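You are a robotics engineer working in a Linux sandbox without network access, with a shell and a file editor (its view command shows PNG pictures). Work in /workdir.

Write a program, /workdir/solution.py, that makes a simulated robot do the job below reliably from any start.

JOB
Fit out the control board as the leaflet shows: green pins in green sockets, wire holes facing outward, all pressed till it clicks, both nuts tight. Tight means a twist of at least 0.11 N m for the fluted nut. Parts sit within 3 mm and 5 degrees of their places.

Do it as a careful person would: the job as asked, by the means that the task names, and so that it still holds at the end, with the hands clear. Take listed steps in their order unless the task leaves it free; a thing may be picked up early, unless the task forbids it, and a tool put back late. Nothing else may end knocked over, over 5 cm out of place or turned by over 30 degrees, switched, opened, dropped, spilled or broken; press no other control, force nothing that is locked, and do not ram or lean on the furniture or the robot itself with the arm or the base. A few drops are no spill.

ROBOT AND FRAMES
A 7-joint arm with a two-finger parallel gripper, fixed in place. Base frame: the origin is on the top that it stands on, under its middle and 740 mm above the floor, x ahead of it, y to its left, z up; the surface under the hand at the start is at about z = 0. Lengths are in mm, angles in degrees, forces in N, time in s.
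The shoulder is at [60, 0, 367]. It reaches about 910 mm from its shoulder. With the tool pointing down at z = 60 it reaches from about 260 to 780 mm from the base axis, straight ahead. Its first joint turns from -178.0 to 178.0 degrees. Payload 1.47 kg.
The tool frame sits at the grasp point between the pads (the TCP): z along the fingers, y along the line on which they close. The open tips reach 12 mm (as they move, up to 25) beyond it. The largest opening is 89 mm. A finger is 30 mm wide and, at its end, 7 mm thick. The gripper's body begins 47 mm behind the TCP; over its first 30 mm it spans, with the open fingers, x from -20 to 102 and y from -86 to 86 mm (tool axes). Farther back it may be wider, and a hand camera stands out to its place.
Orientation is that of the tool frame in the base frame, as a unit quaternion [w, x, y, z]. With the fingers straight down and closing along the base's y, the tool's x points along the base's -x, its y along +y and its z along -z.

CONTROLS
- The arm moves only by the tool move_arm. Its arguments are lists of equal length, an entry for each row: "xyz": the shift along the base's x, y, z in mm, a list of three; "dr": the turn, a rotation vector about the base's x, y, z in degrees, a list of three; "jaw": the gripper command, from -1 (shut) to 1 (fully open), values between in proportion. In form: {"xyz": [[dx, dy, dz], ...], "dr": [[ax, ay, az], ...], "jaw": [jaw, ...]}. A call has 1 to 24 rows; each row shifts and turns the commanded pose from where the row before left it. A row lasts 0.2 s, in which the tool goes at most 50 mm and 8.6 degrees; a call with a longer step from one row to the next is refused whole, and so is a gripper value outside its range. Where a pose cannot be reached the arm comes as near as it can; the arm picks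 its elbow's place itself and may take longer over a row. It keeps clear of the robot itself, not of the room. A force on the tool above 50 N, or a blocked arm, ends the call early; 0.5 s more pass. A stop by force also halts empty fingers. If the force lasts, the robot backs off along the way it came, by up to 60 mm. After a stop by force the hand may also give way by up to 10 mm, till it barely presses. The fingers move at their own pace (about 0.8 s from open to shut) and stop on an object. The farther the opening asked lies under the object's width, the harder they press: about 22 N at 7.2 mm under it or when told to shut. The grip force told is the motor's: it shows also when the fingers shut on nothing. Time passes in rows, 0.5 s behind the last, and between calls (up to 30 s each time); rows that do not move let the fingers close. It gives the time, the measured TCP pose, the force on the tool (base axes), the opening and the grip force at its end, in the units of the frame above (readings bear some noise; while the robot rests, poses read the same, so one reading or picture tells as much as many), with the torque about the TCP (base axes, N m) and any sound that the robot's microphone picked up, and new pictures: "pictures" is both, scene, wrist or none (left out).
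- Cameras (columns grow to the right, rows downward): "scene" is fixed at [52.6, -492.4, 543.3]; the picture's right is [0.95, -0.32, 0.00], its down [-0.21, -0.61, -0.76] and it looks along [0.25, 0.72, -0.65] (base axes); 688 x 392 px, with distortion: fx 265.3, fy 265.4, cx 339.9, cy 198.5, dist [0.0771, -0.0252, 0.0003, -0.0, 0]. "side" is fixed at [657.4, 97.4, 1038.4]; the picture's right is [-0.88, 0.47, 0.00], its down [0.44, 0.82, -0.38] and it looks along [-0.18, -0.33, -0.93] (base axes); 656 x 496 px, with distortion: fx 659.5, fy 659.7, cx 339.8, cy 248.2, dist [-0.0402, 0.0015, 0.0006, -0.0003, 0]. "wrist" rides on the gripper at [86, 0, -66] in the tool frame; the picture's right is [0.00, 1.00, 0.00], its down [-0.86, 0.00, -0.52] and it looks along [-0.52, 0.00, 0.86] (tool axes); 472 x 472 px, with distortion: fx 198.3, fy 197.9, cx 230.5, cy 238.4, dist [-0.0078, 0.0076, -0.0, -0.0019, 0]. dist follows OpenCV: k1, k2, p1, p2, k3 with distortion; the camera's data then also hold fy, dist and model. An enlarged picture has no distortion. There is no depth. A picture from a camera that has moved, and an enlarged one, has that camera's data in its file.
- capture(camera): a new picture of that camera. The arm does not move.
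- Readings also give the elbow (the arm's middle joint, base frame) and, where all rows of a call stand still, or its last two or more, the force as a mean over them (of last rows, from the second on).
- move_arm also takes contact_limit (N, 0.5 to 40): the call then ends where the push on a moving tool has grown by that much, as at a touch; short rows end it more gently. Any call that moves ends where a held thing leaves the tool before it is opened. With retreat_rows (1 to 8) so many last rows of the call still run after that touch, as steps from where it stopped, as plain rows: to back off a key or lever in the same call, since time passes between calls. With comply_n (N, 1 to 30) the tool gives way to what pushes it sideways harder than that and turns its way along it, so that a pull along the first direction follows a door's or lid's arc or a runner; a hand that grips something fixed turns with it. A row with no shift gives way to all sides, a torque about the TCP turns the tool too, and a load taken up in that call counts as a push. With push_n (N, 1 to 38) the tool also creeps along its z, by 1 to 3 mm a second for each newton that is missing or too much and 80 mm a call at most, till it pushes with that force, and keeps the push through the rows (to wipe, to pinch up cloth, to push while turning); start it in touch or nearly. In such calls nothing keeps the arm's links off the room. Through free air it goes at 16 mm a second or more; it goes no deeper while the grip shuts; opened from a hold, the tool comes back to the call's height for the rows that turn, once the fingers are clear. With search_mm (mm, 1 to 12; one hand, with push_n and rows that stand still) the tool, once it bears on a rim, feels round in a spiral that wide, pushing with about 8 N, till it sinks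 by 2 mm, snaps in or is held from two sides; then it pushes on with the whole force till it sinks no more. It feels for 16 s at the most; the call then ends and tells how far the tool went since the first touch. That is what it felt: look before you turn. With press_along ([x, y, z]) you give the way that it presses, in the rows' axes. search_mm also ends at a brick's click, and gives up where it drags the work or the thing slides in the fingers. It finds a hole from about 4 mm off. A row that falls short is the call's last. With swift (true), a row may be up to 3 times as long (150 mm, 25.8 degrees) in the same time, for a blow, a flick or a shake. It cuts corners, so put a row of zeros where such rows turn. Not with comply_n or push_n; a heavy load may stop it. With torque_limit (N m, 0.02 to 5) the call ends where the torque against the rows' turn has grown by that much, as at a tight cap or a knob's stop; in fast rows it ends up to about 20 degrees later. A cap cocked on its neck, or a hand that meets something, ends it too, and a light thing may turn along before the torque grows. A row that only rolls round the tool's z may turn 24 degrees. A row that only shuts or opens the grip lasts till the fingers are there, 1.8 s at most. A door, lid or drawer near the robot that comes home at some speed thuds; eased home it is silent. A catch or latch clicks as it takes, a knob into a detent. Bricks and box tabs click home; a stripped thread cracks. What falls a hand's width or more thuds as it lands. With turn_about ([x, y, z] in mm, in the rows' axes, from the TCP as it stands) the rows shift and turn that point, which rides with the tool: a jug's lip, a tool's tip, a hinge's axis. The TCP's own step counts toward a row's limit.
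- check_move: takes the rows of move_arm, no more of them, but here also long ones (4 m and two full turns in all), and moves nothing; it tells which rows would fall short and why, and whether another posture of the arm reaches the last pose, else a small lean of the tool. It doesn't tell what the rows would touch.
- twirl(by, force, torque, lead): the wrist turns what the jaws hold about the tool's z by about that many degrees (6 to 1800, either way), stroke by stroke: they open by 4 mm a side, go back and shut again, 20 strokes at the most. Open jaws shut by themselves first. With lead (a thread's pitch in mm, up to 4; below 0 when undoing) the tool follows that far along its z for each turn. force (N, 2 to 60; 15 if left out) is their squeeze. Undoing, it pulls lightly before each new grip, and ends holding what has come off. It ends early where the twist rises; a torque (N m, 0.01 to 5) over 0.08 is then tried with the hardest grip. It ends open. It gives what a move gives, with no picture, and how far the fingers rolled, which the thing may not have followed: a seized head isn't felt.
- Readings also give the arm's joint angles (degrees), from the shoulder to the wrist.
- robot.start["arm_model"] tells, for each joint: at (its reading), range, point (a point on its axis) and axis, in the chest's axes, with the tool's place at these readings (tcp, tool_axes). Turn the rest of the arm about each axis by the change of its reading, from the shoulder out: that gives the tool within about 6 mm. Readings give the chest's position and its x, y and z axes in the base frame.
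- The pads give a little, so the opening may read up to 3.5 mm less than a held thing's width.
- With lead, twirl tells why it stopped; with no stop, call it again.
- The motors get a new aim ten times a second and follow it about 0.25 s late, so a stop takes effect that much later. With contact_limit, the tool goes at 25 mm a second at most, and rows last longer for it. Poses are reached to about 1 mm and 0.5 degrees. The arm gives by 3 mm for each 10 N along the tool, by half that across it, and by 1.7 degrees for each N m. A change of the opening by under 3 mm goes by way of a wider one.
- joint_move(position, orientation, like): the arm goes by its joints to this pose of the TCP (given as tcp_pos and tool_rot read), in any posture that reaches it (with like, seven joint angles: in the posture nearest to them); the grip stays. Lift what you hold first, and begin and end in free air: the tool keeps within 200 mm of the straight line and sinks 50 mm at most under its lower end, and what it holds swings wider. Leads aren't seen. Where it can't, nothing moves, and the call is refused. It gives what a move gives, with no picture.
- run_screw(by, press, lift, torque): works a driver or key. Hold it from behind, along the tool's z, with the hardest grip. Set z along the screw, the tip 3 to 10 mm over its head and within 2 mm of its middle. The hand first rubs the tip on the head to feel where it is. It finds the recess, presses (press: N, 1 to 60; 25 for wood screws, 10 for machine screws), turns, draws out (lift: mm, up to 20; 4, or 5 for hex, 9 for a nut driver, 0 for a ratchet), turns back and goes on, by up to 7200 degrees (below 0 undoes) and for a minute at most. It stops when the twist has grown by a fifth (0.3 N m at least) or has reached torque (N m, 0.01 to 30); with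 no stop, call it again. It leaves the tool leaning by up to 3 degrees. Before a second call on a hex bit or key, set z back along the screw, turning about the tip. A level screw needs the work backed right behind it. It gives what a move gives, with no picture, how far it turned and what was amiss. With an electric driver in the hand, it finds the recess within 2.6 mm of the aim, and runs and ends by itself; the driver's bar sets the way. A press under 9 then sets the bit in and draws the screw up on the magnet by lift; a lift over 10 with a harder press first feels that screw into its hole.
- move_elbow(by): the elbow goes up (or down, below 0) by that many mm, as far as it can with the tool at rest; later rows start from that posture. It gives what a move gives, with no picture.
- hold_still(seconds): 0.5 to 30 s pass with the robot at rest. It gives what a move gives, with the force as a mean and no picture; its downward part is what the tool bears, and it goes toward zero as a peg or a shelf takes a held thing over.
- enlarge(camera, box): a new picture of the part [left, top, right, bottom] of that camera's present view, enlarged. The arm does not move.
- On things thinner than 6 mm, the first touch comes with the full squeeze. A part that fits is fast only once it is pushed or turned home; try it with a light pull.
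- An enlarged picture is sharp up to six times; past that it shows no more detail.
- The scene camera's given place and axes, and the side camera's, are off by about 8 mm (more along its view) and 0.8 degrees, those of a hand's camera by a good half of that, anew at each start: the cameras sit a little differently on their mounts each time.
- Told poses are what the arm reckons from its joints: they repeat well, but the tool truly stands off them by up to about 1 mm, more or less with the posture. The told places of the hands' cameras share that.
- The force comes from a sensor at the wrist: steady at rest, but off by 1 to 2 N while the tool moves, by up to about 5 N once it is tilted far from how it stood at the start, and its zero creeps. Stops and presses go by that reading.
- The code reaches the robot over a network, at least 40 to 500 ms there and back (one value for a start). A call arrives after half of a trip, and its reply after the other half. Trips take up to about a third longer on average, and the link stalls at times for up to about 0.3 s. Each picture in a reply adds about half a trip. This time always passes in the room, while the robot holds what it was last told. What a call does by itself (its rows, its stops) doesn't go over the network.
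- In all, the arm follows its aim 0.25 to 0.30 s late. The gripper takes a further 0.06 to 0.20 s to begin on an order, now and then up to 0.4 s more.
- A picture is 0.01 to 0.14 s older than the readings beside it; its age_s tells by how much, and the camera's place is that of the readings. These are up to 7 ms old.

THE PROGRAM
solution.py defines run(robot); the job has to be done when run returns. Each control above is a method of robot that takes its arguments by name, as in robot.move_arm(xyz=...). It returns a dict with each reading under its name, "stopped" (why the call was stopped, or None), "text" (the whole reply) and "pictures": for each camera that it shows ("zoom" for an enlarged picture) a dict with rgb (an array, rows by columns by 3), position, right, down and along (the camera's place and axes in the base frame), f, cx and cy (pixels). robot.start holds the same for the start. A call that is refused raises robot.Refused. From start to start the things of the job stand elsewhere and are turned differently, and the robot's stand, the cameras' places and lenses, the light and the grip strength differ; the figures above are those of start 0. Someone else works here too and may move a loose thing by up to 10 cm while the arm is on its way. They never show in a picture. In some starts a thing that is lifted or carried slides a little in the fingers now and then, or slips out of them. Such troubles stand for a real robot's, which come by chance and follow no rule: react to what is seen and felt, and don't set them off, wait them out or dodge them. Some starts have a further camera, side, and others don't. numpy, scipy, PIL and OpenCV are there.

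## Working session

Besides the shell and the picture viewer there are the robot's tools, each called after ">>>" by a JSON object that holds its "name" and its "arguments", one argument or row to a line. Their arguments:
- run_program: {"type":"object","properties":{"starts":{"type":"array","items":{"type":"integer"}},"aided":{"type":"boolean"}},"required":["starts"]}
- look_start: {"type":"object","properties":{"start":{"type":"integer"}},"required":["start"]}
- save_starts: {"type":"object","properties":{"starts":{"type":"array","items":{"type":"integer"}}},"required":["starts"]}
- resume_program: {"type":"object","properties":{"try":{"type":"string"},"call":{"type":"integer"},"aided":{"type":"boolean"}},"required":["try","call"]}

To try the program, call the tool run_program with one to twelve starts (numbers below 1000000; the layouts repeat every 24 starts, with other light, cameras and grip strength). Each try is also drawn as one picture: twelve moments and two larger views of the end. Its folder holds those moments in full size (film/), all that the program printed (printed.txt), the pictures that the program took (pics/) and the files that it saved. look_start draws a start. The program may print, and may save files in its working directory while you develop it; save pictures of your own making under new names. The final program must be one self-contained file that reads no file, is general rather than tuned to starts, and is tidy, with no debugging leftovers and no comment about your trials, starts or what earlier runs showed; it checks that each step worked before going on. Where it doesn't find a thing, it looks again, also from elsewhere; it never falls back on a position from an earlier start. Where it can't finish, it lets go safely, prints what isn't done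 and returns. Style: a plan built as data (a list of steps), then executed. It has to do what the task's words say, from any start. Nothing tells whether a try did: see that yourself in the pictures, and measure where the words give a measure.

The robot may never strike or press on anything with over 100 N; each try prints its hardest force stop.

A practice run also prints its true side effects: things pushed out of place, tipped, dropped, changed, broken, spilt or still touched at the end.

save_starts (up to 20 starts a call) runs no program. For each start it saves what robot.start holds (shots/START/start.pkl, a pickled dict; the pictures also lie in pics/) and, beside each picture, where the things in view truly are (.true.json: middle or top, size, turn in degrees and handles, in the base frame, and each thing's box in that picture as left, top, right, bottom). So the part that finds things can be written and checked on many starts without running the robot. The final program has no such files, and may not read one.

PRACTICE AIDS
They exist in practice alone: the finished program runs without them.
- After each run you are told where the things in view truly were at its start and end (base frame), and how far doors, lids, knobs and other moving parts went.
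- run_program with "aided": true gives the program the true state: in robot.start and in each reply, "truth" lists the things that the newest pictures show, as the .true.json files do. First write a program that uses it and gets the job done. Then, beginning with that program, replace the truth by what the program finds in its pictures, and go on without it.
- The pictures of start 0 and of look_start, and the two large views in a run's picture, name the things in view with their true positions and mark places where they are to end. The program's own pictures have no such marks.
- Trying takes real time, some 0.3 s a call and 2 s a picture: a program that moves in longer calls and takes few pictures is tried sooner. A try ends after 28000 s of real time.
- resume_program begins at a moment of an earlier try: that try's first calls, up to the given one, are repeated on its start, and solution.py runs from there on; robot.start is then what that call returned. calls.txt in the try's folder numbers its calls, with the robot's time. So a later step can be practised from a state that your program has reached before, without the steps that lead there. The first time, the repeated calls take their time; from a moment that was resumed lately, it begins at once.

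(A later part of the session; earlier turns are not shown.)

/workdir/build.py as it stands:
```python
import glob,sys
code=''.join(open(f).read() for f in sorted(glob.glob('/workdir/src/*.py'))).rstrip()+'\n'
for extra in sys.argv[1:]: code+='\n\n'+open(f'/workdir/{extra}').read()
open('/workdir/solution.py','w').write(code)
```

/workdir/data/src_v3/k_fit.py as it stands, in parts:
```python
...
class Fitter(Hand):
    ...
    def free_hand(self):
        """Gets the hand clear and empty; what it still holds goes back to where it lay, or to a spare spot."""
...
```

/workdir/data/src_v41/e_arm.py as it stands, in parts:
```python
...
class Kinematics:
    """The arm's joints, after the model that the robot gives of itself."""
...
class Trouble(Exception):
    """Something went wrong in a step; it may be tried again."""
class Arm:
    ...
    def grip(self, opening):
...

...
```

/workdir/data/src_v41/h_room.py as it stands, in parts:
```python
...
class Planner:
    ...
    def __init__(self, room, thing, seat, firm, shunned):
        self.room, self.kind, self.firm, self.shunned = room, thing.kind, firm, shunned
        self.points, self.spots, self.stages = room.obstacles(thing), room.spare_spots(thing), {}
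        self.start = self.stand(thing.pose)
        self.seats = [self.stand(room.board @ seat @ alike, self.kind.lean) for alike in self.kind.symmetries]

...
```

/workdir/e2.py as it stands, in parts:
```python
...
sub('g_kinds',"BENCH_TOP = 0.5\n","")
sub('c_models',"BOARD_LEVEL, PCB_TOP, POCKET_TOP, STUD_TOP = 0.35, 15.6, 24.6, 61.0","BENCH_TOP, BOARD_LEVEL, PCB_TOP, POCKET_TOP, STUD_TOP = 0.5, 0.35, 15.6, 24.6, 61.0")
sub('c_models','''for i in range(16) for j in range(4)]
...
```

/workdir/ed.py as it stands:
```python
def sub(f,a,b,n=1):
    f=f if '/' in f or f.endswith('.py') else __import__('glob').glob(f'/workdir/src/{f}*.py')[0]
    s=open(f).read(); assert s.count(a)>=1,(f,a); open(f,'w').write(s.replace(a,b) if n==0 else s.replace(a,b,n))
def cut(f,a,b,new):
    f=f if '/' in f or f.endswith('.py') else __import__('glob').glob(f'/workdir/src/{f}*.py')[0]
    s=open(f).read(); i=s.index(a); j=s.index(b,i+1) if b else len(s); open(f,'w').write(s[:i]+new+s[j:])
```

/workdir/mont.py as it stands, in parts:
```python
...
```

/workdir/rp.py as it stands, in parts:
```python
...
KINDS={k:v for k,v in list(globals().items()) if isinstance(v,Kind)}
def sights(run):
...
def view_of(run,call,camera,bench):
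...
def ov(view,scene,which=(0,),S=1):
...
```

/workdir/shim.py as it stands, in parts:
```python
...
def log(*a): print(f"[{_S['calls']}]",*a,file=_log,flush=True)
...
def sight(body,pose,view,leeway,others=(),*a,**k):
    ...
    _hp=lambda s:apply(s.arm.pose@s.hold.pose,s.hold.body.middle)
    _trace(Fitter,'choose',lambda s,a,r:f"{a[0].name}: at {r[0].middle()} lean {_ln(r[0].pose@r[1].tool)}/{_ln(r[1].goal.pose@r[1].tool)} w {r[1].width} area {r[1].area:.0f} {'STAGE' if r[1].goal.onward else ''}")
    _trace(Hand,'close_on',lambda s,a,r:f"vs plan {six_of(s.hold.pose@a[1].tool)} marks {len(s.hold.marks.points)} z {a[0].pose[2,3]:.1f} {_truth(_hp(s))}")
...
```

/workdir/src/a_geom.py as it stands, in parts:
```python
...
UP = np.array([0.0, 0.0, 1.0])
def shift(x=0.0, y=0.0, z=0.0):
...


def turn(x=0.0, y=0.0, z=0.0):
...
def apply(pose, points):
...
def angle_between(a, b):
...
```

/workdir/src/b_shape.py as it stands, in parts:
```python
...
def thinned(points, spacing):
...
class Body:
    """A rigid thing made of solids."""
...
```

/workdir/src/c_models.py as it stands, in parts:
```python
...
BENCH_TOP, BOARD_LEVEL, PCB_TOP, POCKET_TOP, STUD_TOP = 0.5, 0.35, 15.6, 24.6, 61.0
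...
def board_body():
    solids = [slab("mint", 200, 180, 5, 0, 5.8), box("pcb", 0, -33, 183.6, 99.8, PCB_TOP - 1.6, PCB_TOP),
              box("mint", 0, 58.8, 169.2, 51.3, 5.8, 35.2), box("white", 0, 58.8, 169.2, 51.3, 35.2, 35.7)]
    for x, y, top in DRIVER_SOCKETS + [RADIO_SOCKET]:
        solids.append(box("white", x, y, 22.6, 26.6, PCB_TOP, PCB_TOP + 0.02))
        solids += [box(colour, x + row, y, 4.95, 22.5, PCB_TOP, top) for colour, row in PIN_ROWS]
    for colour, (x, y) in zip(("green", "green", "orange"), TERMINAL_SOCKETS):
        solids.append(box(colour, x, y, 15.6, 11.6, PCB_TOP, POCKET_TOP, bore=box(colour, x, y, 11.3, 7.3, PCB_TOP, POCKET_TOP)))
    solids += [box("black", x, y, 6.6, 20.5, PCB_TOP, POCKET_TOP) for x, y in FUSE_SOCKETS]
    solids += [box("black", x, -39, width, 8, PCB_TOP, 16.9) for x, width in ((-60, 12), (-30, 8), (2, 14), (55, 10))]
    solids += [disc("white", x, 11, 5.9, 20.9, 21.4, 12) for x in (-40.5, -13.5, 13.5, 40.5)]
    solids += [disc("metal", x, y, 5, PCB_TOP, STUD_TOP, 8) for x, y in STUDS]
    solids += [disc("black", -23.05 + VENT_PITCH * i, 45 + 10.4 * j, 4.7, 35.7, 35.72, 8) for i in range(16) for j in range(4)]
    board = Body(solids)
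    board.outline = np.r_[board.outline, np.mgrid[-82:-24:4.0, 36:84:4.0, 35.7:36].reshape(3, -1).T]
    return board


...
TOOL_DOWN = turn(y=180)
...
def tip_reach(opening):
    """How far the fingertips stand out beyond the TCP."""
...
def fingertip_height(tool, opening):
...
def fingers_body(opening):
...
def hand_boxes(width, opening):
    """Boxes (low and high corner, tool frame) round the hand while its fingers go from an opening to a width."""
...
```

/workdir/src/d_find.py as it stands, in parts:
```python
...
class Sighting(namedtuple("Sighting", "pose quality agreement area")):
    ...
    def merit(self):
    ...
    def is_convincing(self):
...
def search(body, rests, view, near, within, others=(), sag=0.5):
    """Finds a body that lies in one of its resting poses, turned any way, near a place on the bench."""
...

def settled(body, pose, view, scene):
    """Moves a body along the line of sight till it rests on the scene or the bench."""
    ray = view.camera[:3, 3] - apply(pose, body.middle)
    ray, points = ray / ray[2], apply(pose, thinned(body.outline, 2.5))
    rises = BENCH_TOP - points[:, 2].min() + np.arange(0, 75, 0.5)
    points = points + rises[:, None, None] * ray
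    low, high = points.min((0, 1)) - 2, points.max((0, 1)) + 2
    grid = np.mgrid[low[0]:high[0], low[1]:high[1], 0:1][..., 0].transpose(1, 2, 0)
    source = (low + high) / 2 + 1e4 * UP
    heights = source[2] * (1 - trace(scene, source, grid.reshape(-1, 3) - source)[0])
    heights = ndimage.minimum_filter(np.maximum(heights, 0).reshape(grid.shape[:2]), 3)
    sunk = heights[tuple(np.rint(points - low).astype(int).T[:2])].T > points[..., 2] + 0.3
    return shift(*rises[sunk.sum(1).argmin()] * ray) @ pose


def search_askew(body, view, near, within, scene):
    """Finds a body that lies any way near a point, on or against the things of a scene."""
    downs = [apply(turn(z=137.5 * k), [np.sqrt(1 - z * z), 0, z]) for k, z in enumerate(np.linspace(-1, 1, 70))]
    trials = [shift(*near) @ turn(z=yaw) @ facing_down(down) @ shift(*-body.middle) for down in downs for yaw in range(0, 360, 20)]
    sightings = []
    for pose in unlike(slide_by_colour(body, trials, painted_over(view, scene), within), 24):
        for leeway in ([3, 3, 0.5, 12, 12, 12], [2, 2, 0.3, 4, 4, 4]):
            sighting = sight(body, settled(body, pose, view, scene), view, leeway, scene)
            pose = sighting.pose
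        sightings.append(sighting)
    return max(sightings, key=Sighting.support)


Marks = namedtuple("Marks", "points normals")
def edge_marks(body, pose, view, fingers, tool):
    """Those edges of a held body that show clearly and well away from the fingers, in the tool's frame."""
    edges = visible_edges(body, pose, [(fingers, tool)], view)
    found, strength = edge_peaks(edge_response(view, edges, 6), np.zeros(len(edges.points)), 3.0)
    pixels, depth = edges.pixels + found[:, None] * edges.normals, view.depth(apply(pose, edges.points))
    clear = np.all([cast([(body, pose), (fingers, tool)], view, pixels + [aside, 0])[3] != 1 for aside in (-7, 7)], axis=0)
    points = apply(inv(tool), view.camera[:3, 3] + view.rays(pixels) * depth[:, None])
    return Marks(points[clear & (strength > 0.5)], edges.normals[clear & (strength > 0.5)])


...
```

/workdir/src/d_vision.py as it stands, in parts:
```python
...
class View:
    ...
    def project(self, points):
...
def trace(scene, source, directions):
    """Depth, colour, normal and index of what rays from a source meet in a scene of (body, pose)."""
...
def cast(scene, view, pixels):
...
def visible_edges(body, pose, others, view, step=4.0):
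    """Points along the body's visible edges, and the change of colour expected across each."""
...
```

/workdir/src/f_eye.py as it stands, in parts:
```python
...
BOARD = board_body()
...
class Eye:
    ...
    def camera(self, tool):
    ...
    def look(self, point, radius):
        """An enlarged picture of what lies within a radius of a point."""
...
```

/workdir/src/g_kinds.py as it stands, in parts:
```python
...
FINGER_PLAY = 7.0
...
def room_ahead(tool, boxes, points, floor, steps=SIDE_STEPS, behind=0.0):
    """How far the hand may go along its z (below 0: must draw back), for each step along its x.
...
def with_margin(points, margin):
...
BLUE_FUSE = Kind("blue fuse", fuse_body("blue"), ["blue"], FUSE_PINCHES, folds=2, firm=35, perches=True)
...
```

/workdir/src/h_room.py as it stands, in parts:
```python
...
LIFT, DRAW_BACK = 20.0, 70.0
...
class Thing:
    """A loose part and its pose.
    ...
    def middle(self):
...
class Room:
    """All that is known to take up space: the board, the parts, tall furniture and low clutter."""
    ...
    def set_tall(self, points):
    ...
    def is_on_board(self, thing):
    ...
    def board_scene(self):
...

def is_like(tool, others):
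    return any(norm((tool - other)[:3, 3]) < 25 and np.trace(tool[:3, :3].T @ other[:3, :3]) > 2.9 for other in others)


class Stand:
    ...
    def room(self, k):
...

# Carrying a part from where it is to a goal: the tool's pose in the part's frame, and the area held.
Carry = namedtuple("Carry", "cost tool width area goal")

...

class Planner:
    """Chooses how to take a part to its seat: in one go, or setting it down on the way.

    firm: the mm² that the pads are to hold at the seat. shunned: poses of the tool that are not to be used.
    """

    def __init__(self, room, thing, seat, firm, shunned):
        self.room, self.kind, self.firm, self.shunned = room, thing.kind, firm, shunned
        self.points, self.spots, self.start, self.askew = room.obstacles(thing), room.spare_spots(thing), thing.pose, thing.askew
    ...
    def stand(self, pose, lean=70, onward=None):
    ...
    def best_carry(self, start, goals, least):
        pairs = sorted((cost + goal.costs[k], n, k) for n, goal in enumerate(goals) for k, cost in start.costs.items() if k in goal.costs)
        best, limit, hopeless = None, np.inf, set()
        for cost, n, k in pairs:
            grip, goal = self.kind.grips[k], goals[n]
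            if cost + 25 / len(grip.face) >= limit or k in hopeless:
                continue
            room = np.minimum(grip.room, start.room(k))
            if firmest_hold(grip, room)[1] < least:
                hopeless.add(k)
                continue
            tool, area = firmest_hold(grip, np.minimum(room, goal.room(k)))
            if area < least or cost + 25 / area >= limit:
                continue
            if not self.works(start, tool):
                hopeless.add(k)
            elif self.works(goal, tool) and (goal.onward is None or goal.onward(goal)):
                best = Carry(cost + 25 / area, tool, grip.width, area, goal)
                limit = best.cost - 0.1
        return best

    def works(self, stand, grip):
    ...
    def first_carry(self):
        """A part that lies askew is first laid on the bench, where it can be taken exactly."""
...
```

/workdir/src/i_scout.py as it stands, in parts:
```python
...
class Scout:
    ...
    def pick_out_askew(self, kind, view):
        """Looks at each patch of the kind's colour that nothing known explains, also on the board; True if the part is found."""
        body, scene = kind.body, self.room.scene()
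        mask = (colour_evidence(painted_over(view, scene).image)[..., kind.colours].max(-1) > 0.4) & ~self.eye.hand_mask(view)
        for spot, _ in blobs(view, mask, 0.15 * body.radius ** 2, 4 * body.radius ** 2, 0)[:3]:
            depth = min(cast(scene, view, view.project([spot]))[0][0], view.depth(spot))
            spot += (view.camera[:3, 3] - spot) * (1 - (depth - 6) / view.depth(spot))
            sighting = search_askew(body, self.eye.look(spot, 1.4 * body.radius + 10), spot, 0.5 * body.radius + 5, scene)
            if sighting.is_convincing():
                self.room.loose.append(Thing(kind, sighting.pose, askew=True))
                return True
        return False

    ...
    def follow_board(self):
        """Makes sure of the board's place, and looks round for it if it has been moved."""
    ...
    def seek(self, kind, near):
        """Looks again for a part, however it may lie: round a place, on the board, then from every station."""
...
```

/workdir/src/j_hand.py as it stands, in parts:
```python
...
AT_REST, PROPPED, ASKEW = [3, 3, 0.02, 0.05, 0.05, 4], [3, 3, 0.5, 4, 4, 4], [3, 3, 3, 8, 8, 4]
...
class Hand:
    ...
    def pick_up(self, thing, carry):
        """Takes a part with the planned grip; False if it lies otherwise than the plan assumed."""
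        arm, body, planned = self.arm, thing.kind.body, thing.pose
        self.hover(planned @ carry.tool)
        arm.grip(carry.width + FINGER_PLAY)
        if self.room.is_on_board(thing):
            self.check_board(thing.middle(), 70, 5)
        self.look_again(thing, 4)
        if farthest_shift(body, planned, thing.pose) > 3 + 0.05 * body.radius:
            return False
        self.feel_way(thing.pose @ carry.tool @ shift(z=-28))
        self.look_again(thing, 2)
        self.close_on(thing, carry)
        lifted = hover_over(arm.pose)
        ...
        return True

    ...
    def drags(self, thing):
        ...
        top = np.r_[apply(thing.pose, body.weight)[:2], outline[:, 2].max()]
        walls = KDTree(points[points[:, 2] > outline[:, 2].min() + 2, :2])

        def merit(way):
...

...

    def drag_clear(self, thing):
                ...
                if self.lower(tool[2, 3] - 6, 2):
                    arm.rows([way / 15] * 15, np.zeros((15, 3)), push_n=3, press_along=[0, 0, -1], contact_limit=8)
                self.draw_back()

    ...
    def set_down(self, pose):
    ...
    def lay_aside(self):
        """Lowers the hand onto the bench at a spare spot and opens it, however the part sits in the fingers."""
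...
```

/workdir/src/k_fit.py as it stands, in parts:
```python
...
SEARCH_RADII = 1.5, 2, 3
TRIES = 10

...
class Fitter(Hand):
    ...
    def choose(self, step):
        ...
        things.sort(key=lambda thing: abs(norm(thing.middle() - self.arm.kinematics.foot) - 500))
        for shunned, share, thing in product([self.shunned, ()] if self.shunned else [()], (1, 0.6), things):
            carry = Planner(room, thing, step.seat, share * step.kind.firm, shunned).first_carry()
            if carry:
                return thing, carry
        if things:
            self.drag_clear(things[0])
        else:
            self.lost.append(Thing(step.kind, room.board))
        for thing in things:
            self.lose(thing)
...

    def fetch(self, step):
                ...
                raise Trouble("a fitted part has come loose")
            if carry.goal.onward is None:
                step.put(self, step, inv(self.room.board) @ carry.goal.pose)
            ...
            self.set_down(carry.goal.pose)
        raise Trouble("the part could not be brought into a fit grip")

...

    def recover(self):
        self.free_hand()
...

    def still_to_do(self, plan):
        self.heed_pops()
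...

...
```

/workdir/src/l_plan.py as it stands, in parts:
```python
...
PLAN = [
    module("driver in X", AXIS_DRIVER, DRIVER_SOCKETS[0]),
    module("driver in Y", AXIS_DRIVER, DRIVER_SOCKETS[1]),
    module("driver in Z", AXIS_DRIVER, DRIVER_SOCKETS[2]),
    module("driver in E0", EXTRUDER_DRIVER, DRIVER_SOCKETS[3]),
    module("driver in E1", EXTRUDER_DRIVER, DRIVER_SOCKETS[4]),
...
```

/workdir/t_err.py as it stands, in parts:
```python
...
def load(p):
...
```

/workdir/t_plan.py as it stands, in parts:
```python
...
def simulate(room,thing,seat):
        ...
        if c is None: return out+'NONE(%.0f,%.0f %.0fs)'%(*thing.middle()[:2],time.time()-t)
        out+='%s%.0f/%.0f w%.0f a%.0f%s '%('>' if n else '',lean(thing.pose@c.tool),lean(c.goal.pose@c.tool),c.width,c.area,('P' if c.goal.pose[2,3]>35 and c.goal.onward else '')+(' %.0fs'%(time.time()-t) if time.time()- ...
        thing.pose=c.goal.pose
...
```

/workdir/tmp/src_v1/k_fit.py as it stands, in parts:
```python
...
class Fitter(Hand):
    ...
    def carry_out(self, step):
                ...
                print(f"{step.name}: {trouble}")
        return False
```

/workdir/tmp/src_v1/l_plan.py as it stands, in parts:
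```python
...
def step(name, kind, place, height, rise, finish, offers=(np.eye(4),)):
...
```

```bash
cd /workdir
cat > e3.py <<'EOF'
from ed import *
sub('c_models','''for i in range(16) for j in range(4)]
    board = Body(solids)
    board.outline = np.r_[board.outline, np.mgrid[-82:-24:4.0, 36:84:4.0, 35.7:36].reshape(3, -1).T]
    return board''','''for i in range(16) for j in range(4)]
    return Body(solids)''')
cut('d_find',"def settled(","def search_askew(",'''def relief(scene, low, high, spacing):
    """A grid of points on the top of the scene or the bench, between two corners."""
    grid, source = np.mgrid[low[0]:high[0]:spacing, low[1]:high[1]:spacing, 0:1][..., 0].transpose(1, 2, 0), low + 1e5 * UP
    depth = trace(scene, source, grid.reshape(-1, 3) - source)[0].reshape(grid.shape[:2])
    return grid + np.maximum(source[2] * (1 - depth), BENCH_TOP)[..., None] * UP


def settled(body, pose, view, scene):
    """Moves a body along the line of sight till it rests on the scene or the bench."""
    ray = view.camera[:3, 3] - apply(pose, body.middle)
    ray, points = ray / ray[2], apply(pose, thinned(body.outline, 2.5))
    rises = BENCH_TOP - points[:, 2].min() + np.arange(0, 75, 0.5)
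    points = points + rises[:, None, None] * ray
    low = points.min((0, 1)) - 2
    heights = ndimage.minimum_filter(relief(scene, low, points.max((0, 1)) + 2, 1.0)[..., 2], 3)
    sunk = heights[tuple(np.rint(points - low).astype(int).T[:2])].T > points[..., 2] + 0.3
    return shift(*rises[sunk.sum(1).argmin()] * ray) @ pose


''')
# planner back to the plain form, plus rough carries
old=open('data/src_v41/h_room.py').read(); new=open('src/h_room.py').read()
new=new[:new.index('def is_like(')]+old[old.index('def is_like('):]
open('src/h_room.py','w').write(new)
sub('h_room','''# Carrying a part from where it is to a goal: the tool's pose in the part's frame, and the area held.
Carry = namedtuple("Carry", "cost tool width area goal")''','''# Carrying a part from where it is to a goal, or with no goal to a spare spot: the tool's pose in the part's frame,
# the width that is pinched, and the opening on the way in.
Carry = namedtuple("Carry", "cost tool width opening goal")''')
sub('h_room',"Carry(cost + 25 / area, tool, grip.width, area, goal)","Carry(cost + 25 / area, tool, grip.width, grip.width + FINGER_PLAY, goal)")
sub('h_room','''class Planner:''','''def rough_pinches(outline, frame):
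    """Pinches that close along a frame's y on opposite spots of any shape: how well each holds, the tool's pose and the width."""
    x, y, z = apply(inv(frame), outline).T
    for side, depth in product((0, -8, 8, -13, 13, -17, 17), z.min() + np.array([3, 5, 8, 12])):
        inside = np.minimum(15 - np.abs(x - side), depth - z)
        touched, held = y[inside > -2], inside > 1.2
        if held.any():
            low, high = touched.min(), touched.max()
            spots = [np.c_[x, z][held & (np.abs(y - end) < 0.8)] for end in (low, high)]
            if min(map(len, spots)) and high - low > 4:
                skew = norm(np.maximum(0, np.max([a.min(0) - b.max(0) for a, b in (spots, spots[::-1])], axis=0))) / (high - low)
                if skew < 0.3:
                    tool = frame @ shift(side, (low + high) / 2, depth + 1.4 - tip_reach(high - low))
                    yield min(*map(len, spots), 8) ** 0.5 - 4 * skew, tool, high - low


class Planner:''')
sub('h_room',"        self.start = self.stand(thing.pose)\n","        self.start = self.stand(thing.pose)\n")
s=open('src/h_room.py').read().rstrip()+'''

    def rough_carry(self):
        """Any pinch that is good enough to move the part to a spare spot, however it lies."""
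        pose, body, pinches = self.start.pose, self.kind.body, []
        centre, outline = apply(pose, body.weight), apply(pose, body.outline)
        ground = relief(self.room.board_scene(), centre - 50, centre + 50, 2.5).reshape(-1, 3)
        near = np.r_[self.points[norm(self.points[:, :3] - centre, axis=1) < 60], with_margin(ground, 0.3)]
        for yaw, roll, lean in product(range(0, 180, 15), (0, -20, 20), range(-60, 61, 15)):
            frame = shift(*centre) @ turn(z=yaw) @ turn(x=roll) @ turn(y=lean) @ TOOL_DOWN
            pinches += [((lean / 50) ** 2 + abs(roll) / 50 - hold, tool, width) for hold, tool, width in rough_pinches(outline, frame)]
        pinches.sort(key=lambda pinch: pinch[0])
        for play, (cost, tool, width) in product((FINGER_PLAY - 1, 3.5), pinches):
            boxes = hand_boxes(width, width + play)
            if room_ahead(tool, boxes[:6], near, 0, np.zeros(1), DRAW_BACK)[0] >= 0:
                for turned in sorted((tool, tool @ turn(z=180)), key=lambda turned: turned[:3, 0] @ (self.room.kinematics.foot - centre) / -1):
                    if room_ahead(turned, boxes, self.points, 0, np.zeros(1), DRAW_BACK)[0] >= 0 and self.works(self.start, inv(pose) @ turned):
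                        return Carry(cost, inv(pose) @ turned, width, width + play, None)
        return None


'''
open('src/h_room.py','w').write(s.replace("turned[:3, 0] @ (self.room.kinematics.foot - centre) / -1","turned[:3, 0] @ (centre - self.room.kinematics.foot)"))
EOF
python3 e3.py && cat > t_ask.py <<'EOF'
"""refit recorded askew cases -> data/askew.pkl"""
exec(open('/workdir/rp.py').read())
import sys,time
B={k:v.body for k,v in KINDS.items()}; B['BOARD']=BOARD
out=[]
for run in sys.argv[1:]:
    for f in sorted(glob.glob(f'runs/{run}/a0*.pkl')):
        d=pickle.load(open(f,'rb')); call=int(f[-8:-4]); line=[l for l in open(f'runs/{run}/log.txt') if l.startswith(f'[{call}]   askew')][0]
        q,a=map(float,re.search(r'q (\S+) a (\S+)',line).groups())
        if q+0.3*a<0.58: continue
        v=view_of(run,call,d['camera'],d['bench']); scene=[(B[n],p) for n,p in d['scene']]
        s=search_askew(B[d['name']],v,d['near'],d['within'],scene); out.append(dict(run=run,call=call,name=d['name'],pose=s.pose,scene=d['scene']))
        cv2.imwrite(f'/tmp/ask_{run}_{call}.png',ov(v,[(B[d['name']],s.pose)]+scene))
pickle.dump(out,open('data/askew.pkl','wb')); print(len(out))
EOF
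time python3 t_ask.py 024_start3 024_start0 024_start4
```

```text
35
real	4m10.763s
user	6m35.176s
sys	0m2.589s
```

```bash
cd /workdir && cat > t_rough.py <<'EOF'
exec(open('/workdir/rp.py').read())
import sys,time
def world(s):
    w=pickle.load(open(f'data/world{s}.pkl','rb')); room=Room(Kinematics(w['start'])); room.board=w['board']; room.set_tall(w['tall']); room.clutter=w['clutter']; room.bare=w['bare']; return room
def case(c):
    room=world(int(c['run'].split('start')[1])); room.board=c['scene'][0][1]; room.loose=[]
    for n,p in c['scene'][1:]:
        st=[s for s in PLAN if s.kind is KINDS[n] and norm((room.board@s.seat-p)[:3,3])<0.5]
        room.fitted.append(st[0]) if st else room.loose.append(Thing(KINDS[n],p))
    t=Thing(KINDS[c['name']],c['pose']); room.loose.append(t); return room,t
if __name__=='__main__':
  for c in pickle.load(open('data/askew.pkl','rb')):
    room,t=case(c); t0=time.time(); r=Planner(room,t,np.eye(4),10,()).rough_carry()
    b=apply(inv(room.board),t.middle())
    print(c['run'],c['call'],c['name'][:6],b.round(),'%.0fs'%(time.time()-t0),r and 'cost %.1f lean %.0f roll %.0f w %.1f play %.1f tipz %.1f'%(r.cost,angle_between((t.pose@r.tool)[:3,2],-UP),np.degrees(np.arcsin((t.pose@r.tool)[2,1])),r.width,r.opening-r.width,fingertip_height(t.pose@r.tool,r.width)),flush=True)
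EOF
python3 t_rough.py; python3 mont.py /tmp/m.png 4 0.62 /tmp/ask_024_start0_{62,202,322}.png /tmp/ask_024_start4_{89,190,629,700,761}.png
```

```text
024_start3 142 BLUE_F [ 159. -123.    5.] 1s cost -0.4 lean 45 roll -0 w 19.6 play 6.0 tipz 0.5
024_start3 170 BLUE_F [ 159. -123.    5.] 1s cost -0.3 lean 30 roll 0 w 19.4 play 6.0 tipz 3.6
024_start3 198 BLUE_F [ 158. -125.    5.] 0s cost -1.0 lean 30 roll -0 w 19.5 play 6.0 tipz 1.0
024_start3 266 BLUE_F [  62. -149.    4.] 0s cost -2.6 lean 0 roll 0 w 20.0 play 6.0 tipz 1.9
024_start0 62 AXIS_D [-21.   1.  29.] 0s cost -2.7 lean 15 roll 0 w 11.5 play 6.0 tipz 30.1
024_start0 85 AXIS_D [-18.   6.  28.] 0s cost -1.9 lean 15 roll 0 w 10.4 play 6.0 tipz 31.2
024_start0 107 AXIS_D [-19.   9.  28.] 0s cost -2.4 lean 20 roll -20 w 16.8 play 6.0 tipz 26.3
024_start0 202 EXTRUD [-53.  20.  22.] 0s cost -1.1 lean 45 roll 0 w 10.7 play 6.0 tipz 26.1
024_start0 226 EXTRUD [-48.  20.  23.] 1s None
024_start0 250 EXTRUD [-46.  23.  21.] 1s None
024_start0 275 EXTRUD [-47.  23.  20.] 1s None
024_start0 298 EXTRUD [-47.  23.  20.] 1s None
024_start0 322 EXTRUD [-48.  23.  21.] 1s None
024_start0 346 EXTRUD [-49.  23.  21.] 1s cost -0.3 lean 25 roll -20 w 13.2 play 6.0 tipz 23.2
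024_start0 369 EXTRUD [-48.  23.  20.] 1s None
024_start0 399 EXTRUD [-40.  23.  26.] 0s cost -1.6 lean 15 roll -0 w 13.5 play 6.0 tipz 31.2
024_start4 83 AXIS_D [-21. -13.  37.] 0s cost -2.8 lean 0 roll -0 w 22.6 play 6.0 tipz 36.9
024_start4 89 AXIS_D [-23. -14.  29.] 0s cost -2.8 lean 0 roll 0 w 20.6 play 6.0 tipz 32.2
024_start4 113 AXIS_D [-21.   2.  29.] 0s cost -2.8 lean 0 roll -0 w 20.6 play 6.0 tipz 32.4
024_start4 137 AXIS_D [-21.   3.  29.] 0s cost -2.8 lean 0 roll 0 w 20.7 play 6.0 tipz 32.9
024_start4 166 AXIS_D [-23.   7.  29.] 0s cost -2.7 lean 15 roll 0 w 23.5 play 6.0 tipz 23.8
024_start4 190 AXIS_D [-20.  20.  25.] 0s cost -2.1 lean 15 roll 0 w 23.4 play 6.0 tipz 21.6
024_start4 213 AXIS_D [-19.  21.  24.] 0s cost -2.1 lean 15 roll 0 w 22.6 play 6.0 tipz 20.9
024_start4 237 AXIS_D [-20.  23.  24.] 0s cost -1.4 lean 45 roll -0 w 10.7 play 6.0 tipz 24.2
024_start4 261 AXIS_D [-34.  22.  25.] 1s None
024_start4 499 ORANGE [-85. -25.  22.] 0s cost -2.6 lean 0 roll 0 w 16.1 play 6.0 tipz 19.2
024_start4 629 RED_FU [29.  5. 23.] 1s None
024_start4 652 RED_FU [26. 11. 22.] 2s None
024_start4 676 RED_FU [26. 11. 20.] 1s None
024_start4 700 RED_FU [26. 17. 18.] 2s None
024_start4 724 RED_FU [22. 23. 13.] 1s None
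024_start4 748 RED_FU [18. 24. 14.] 1s None
024_start4 761 RED_FU [18. 24. 14.] 1s None
024_start4 785 RED_FU [18. 23. 14.] 1s None
024_start4 809 RED_FU [17. 24. 14.] 1s None
```

View /tmp/m.png

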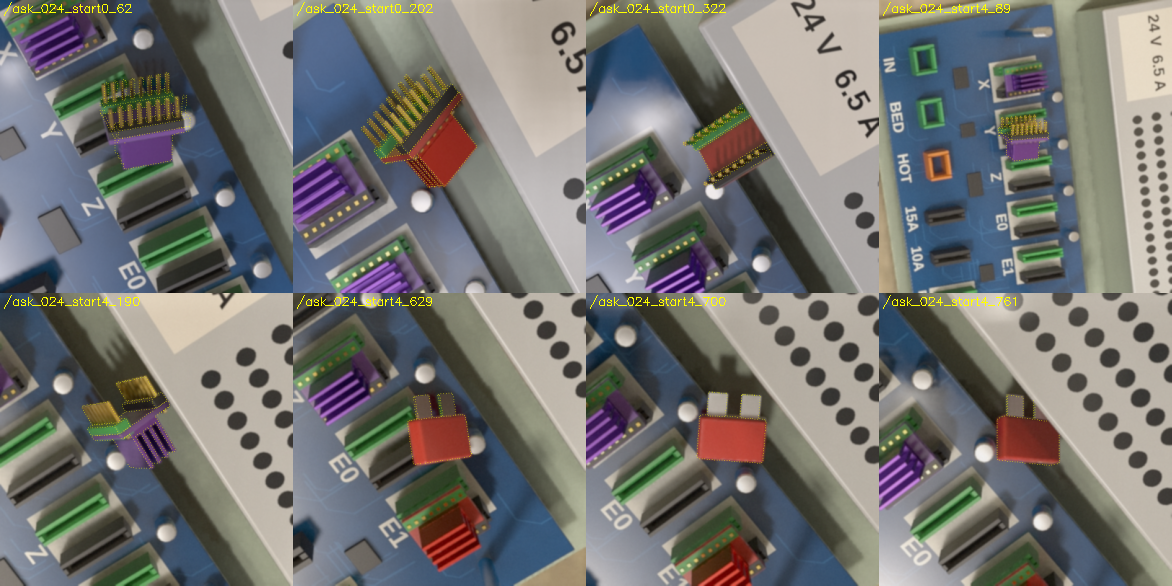

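```bash
cd /workdir && python3 - <<'EOF'
from ed import *
sub('h_room','''    for side, depth in product((0, -8, 8, -13, 13, -17, 17), z.min() + np.array([3, 5, 8, 12])):
        inside = np.minimum(15 - np.abs(x - side), depth - z)
        touched, held = y[inside > -2], inside > 1.2''','''    for side, depth in product((0, -7, 7, -11, 11, -14, 14, -17, 17), z.min() + np.array([3, 4.5, 6, 8, 10, 13])):
        inside = np.minimum(15 - np.abs(x - side), depth - z)
        touched, held = y[inside > -1], inside > 1.5''')
sub('h_room',"depth + 1.4 - tip_reach","depth - tip_reach")
sub('h_room',"range(0, 180, 15), (0, -20, 20), range(-60, 61, 15)","range(0, 180, 10), (0, -12, 12, -25, 25), range(-60, 61, 15)")
EOF
python3 t_rough.py
```

```text
024_start3 142 BLUE_F [ 159. -123.    5.] 2s cost -1.4 lean 45 roll -0 w 19.2 play 6.0 tipz 2.6
024_start3 170 BLUE_F [ 159. -123.    5.] 2s cost -1.6 lean 30 roll -0 w 19.0 play 6.0 tipz 3.6
024_start3 198 BLUE_F [ 158. -125.    5.] 2s cost -2.1 lean 15 roll 0 w 19.9 play 6.0 tipz 1.4
024_start3 266 BLUE_F [  62. -149.    4.] 1s cost -2.8 lean 0 roll 0 w 19.0 play 6.0 tipz 1.8
024_start0 62 AXIS_D [-21.   1.  29.] 1s cost -2.7 lean 15 roll 0 w 11.5 play 6.0 tipz 31.4
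024_start0 85 AXIS_D [-18.   6.  28.] 1s cost -2.1 lean 15 roll 0 w 11.1 play 6.0 tipz 31.3
024_start0 107 AXIS_D [-19.   9.  28.] 1s cost -2.4 lean 12 roll -12 w 17.5 play 6.0 tipz 29.5
024_start0 202 EXTRUD [-53.  20.  22.] 2s cost -0.9 lean 45 roll -0 w 10.7 play 6.0 tipz 27.0
024_start0 226 EXTRUD [-48.  20.  23.] 2s cost -0.3 lean 32 roll -12 w 22.1 play 6.0 tipz 24.7
024_start0 250 EXTRUD [-46.  23.  21.] 2s cost -0.7 lean 19 roll -12 w 16.9 play 6.0 tipz 23.8
024_start0 275 EXTRUD [-47.  23.  20.] 2s cost -0.8 lean 29 roll -25 w 13.2 play 6.0 tipz 22.8
024_start0 298 EXTRUD [-47.  23.  20.] 2s cost -0.8 lean 32 roll -12 w 17.1 play 6.0 tipz 19.8
024_start0 322 EXTRUD [-48.  23.  21.] 2s cost -1.4 lean 29 roll -25 w 13.3 play 6.0 tipz 21.9
024_start0 346 EXTRUD [-49.  23.  21.] 2s cost -1.1 lean 29 roll -25 w 13.5 play 6.0 tipz 22.2
024_start0 369 EXTRUD [-48.  23.  20.] 2s cost -1.7 lean 19 roll -12 w 13.4 play 6.0 tipz 25.4
024_start0 399 EXTRUD [-40.  23.  26.] 1s cost -2.8 lean 0 roll 0 w 13.7 play 6.0 tipz 33.7
024_start4 83 AXIS_D [-21. -13.  37.] 1s cost -2.8 lean 0 roll -0 w 22.6 play 6.0 tipz 37.3
024_start4 89 AXIS_D [-23. -14.  29.] 1s cost -2.8 lean 0 roll 0 w 20.6 play 6.0 tipz 34.1
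024_start4 113 AXIS_D [-21.   2.  29.] 1s cost -2.8 lean 0 roll -0 w 20.5 play 6.0 tipz 34.3
024_start4 137 AXIS_D [-21.   3.  29.] 1s cost -2.8 lean 0 roll 0 w 20.7 play 6.0 tipz 33.3
024_start4 166 AXIS_D [-23.   7.  29.] 1s cost -2.7 lean 15 roll 0 w 22.4 play 6.0 tipz 27.1
024_start4 190 AXIS_D [-20.  20.  25.] 1s cost -2.1 lean 15 roll 0 w 23.4 play 6.0 tipz 21.7
024_start4 213 AXIS_D [-19.  21.  24.] 1s cost -2.1 lean 15 roll 0 w 22.6 play 6.0 tipz 22.1
024_start4 237 AXIS_D [-20.  23.  24.] 2s cost -2.0 lean 15 roll 0 w 24.9 play 6.0 tipz 21.1
024_start4 261 AXIS_D [-34.  22.  25.] 2s cost -0.9 lean 25 roll 25 w 14.6 play 6.0 tipz 25.8
024_start4 499 ORANGE [-85. -25.  22.] 1s cost -2.6 lean 0 roll 0 w 16.1 play 6.0 tipz 18.6
024_start4 629 RED_FU [29.  5. 23.] 2s cost -0.2 lean 30 roll -0 w 13.0 play 6.0 tipz 26.6
024_start4 652 RED_FU [26. 11. 22.] 3s cost -0.7 lean 19 roll 12 w 12.8 play 6.0 tipz 21.6
024_start4 676 RED_FU [26. 11. 20.] 8s None
024_start4 700 RED_FU [26. 17. 18.] 10s None
024_start4 724 RED_FU [22. 23. 13.] 7s None
024_start4 748 RED_FU [18. 24. 14.] 7s None
024_start4 761 RED_FU [18. 24. 14.] 7s None
024_start4 785 RED_FU [18. 23. 14.] 7s None
024_start4 809 RED_FU [17. 24. 14.] 7s None
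```

```bash
cd /workdir && cat > e4.py <<'EOF'
from ed import *
cut('h_room',"        touched, held = y[inside > -1]","class Planner:",'''        touched = y[inside > -1]
        if len(touched) and np.ptp(touched) > 4:
            low, high = touched.min(), touched.max()
            spots = [np.c_[x, z, inside][(inside > 1.5) & (np.abs(y - end) < 0.8)] for end in (low, high)]
            if all(map(len, spots)):
                gaps = np.max([a.min(0) - b.max(0) for a, b in (spots, spots[::-1])], axis=0)
                skew = norm(np.maximum(gaps[:2], 0)) / (high - low)
                hold = min(np.sqrt(min(len(spot), 8)) / 2 + min(spot[:, 2].max(), 6) / 3 - norm(spot[:, :2].mean(0)) / 15 for spot in spots)
                if skew < 0.3:
                    yield hold - 4 * skew, frame @ shift(side, (low + high) / 2, depth - tip_reach(high - low)), high - low


''')
sub('j_hand',"        arm.grip(carry.width + FINGER_PLAY)\n        if self.room.is_on_board","        arm.grip(carry.opening)\n        if self.room.is_on_board")
sub('j_hand',"            arm.grip(carry.width + FINGER_PLAY)\n            raise","            arm.grip(carry.opening)\n            raise")
sub('j_hand',"points[points[:, 2] > outline[:, 2].min() + 2, :2]","points[points[:, 2] > min(outline[:, 2].min() + 2, PCB_TOP), :2]")
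sub('j_hand',"press_along=[0, 0, -1], contact_limit=8)","press_along=[0, 0, -1], contact_limit=5)")
cut('k_fit',"        for shunned, share, thing in product(","        if things:\n",'''        for shunned in [self.shunned, ()] if self.shunned else [()]:
            planners = [Planner(room, thing, step.seat, share * step.kind.firm, shunned) for share, thing in product((1, 0.6), things)]
            for plan, planner in product((Planner.first_carry, Planner.rough_carry), planners):
                carry = plan(planner)
                if carry:
                    return planner.thing, carry
''')
cut('k_fit',"        for shunned in [self.shunned","        if things:\n",'''        for shunned, share, thing in product([self.shunned, ()] if self.shunned else [()], (1, 0.6), things):
            carry = None if thing.askew else Planner(room, thing, step.seat, share * step.kind.firm, shunned).first_carry()
            if carry:
                return thing, carry
        for thing in things:
            carry = Planner(room, thing, step.seat, 0, self.shunned).rough_carry()
            if carry:
                return thing, carry
''')
cut('k_fit',"            if carry.goal.onward is None:","        raise Trouble(\"the part could not be brought",'''            if carry.goal is None:
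                self.lay_aside()
                self.seek_lost()
            elif carry.goal.onward:
                self.set_down(carry.goal.pose)
            else:
                step.put(self, step, inv(self.room.board) @ carry.goal.pose)
                return thing
''')
cut('k_fit',"    def recover(self):","    def still_to_do",'''    def seek_lost(self):
        while self.lost:
            thing = self.lost.pop()
            self.scout.seek(thing.kind, thing.middle() * [1, 1, 0])

    def recover(self):
        self.free_hand()
        self.scout.follow_board()
        self.seek_lost()

''')
sub('k_fit',"TRIES = 10","TRIES = 20")
cut('i_scout',"            sighting = search_askew(","        return False\n\n    def map_clutter",'''            close, within = self.eye.look(spot, 1.4 * body.radius + 10), 0.5 * body.radius + 5
            flat, askew = search(body, kind.rests, close, spot, within, scene), search_askew(body, close, spot, within, scene)
            best = flat if flat.merit() > askew.merit() - 0.1 and not self.room.is_on_board(Thing(kind, flat.pose)) else askew
            if best.is_convincing():
                self.room.loose.append(Thing(kind, best.pose, askew=best is askew))
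                return True
''')
sub('shim.py',"""/{_ln(r[1].goal.pose@r[1].tool)} w {r[1].width} area {r[1].area:.0f} {'STAGE' if r[1].goal.onward else ''}")""","""/{r[1].goal and _ln(r[1].goal.pose@r[1].tool)} w {r[1].width:.1f} cost {r[1].cost:.1f} {'ROUGH' if r[1].goal is None else 'STAGE' if r[1].goal.onward else ''}")""")
sub('t_plan.py',"c.width,c.area,","c.width,c.cost*10,")
EOF
python3 e4.py; python3 t_rough.py | cut -c1-110 | awk 'NR%2==1'; sed -n '/def choose/,/def heed_pops/p' src/k_fit.py
```

```text
024_start3 142 BLUE_F [ 159. -123.    5.] 2s cost -1.4 lean 30 roll 0 w 19.7 play 6.0 tipz 1.0
024_start3 198 BLUE_F [ 158. -125.    5.] 2s cost -1.9 lean 15 roll 0 w 19.9 play 6.0 tipz 1.4
024_start0 62 AXIS_D [-21.   1.  29.] 2s cost -2.8 lean 12 roll 12 w 21.2 play 6.0 tipz 22.5
024_start0 107 AXIS_D [-19.   9.  28.] 2s cost -2.7 lean 15 roll -0 w 23.1 play 6.0 tipz 25.9
024_start0 226 EXTRUD [-48.  20.  23.] 3s cost -0.1 lean 30 roll 0 w 21.6 play 6.0 tipz 25.2
024_start0 275 EXTRUD [-47.  23.  20.] 3s cost -0.1 lean 19 roll -12 w 16.7 play 6.0 tipz 22.9
024_start0 322 EXTRUD [-48.  23.  21.] 3s cost -0.7 lean 29 roll -25 w 13.3 play 6.0 tipz 21.9
024_start0 369 EXTRUD [-48.  23.  20.] 3s cost -0.6 lean 19 roll -12 w 13.4 play 6.0 tipz 25.4
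024_start4 83 AXIS_D [-21. -13.  37.] 2s cost -3.0 lean 0 roll -0 w 22.6 play 6.0 tipz 37.3
024_start4 113 AXIS_D [-21.   2.  29.] 2s cost -3.1 lean 0 roll -0 w 20.8 play 6.0 tipz 25.8
024_start4 166 AXIS_D [-23.   7.  29.] 2s cost -2.9 lean 15 roll 0 w 22.4 play 6.0 tipz 24.2
024_start4 213 AXIS_D [-19.  21.  24.] 2s cost -2.5 lean 15 roll 0 w 22.6 play 6.0 tipz 22.1
024_start4 261 AXIS_D [-34.  22.  25.] 3s cost -0.0 lean 25 roll 25 w 14.6 play 6.0 tipz 25.8
024_start4 629 RED_FU [29.  5. 23.] 4s cost 0.4 lean 30 roll -0 w 13.0 play 6.0 tipz 26.6
024_start4 676 RED_FU [26. 11. 20.] 9s None
024_start4 724 RED_FU [22. 23. 13.] 8s None
024_start4 761 RED_FU [18. 24. 14.] 8s None
024_start4 809 RED_FU [17. 24. 14.] 8s None
    def choose(self, step):
        """The part to take for a step, and how; one that lies on the board comes first."""
        room = self.room
        things = [thing for thing in room.loose if thing.kind is step.kind]
        things = list(filter(room.is_on_board, things)) or things
        things.sort(key=lambda thing: abs(norm(thing.middle() - self.arm.kinematics.foot) - 500))
        for shunned, share, thing in product([self.shunned, ()] if self.shunned else [()], (1, 0.6), things):
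            carry = None if thing.askew else Planner(room, thing, step.seat, share * step.kind.firm, shunned).first_carry()
            if carry:
                return thing, carry
        for thing in things:
            carry = Planner(room, thing, step.seat, 0, self.shunned).rough_carry()
            if carry:
                return thing, carry
        if things:
            self.drag_clear(things[0])
        else:
            self.lost.append(Thing(step.kind, room.board))
        for thing in things:
            self.lose(thing)
        raise Trouble(f"no {step.kind.name} was found that can be taken")

    def fetch(self, step):
        """Takes a part to the step's place, with a new grip on the way where that is needed."""
        for _ in range(8):
            thing, carry = self.choose(step)
            if not self.pick_up(thing, carry):
                continue
            if self.heed_pops():
                raise Trouble("a fitted part has come loose")
            if carry.goal is None:
                self.lay_aside()
                self.seek_lost()
            elif carry.goal.onward:
                self.set_down(carry.goal.pose)
            else:
                step.put(self, step, inv(self.room.board) @ carry.goal.pose)
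                return thing
        raise Trouble("the part could not be brought into a fit grip")

    def heed_pops(self):
```

```bash
cd /workdir && python3 - <<'EOF'
from ed import *
sub('d_find','''    edges = visible_edges(body, pose, [(fingers, tool)], view)
''','''    edges = visible_edges(body, pose, [(fingers, tool)], view)
    if not len(edges.points):
        return Marks(edges.points, edges.normals)
''')
EOF
python3 build.py shim.py t_steps.py t_x.py && python3 -c "import solution" && cat steps.txt && python3 - <<'EOF'
exec(open('/workdir/rp.py').read())
d=sights('022_start9')[40]; v=view_of('022_start9',d['call'],d['camera'],d['bench'])
m=edge_marks(BLUE_FUSE.body,shift(-3000,0,0),v,fingers_body(10),d['tool']); print(m.points.shape)
print(sight(BLUE_FUSE.body,shift(-3000,0,0),v,AT_REST)[1:], cast([(BOARD,np.eye(4))],v,v.project(apply(d['tool'],m.points)))[0].shape)
EOF
```

```text
{None:([0,1,3,5,7,8,10,11],[1,3,5,8,10,11]), 196:([5,7,8,9],[]), 437:([0,2,4,5,6,7,9,10,12],[2,4,7,9,10,12])}
(0, 3)
(0.0, -1.0, 0.0) (0,)
```

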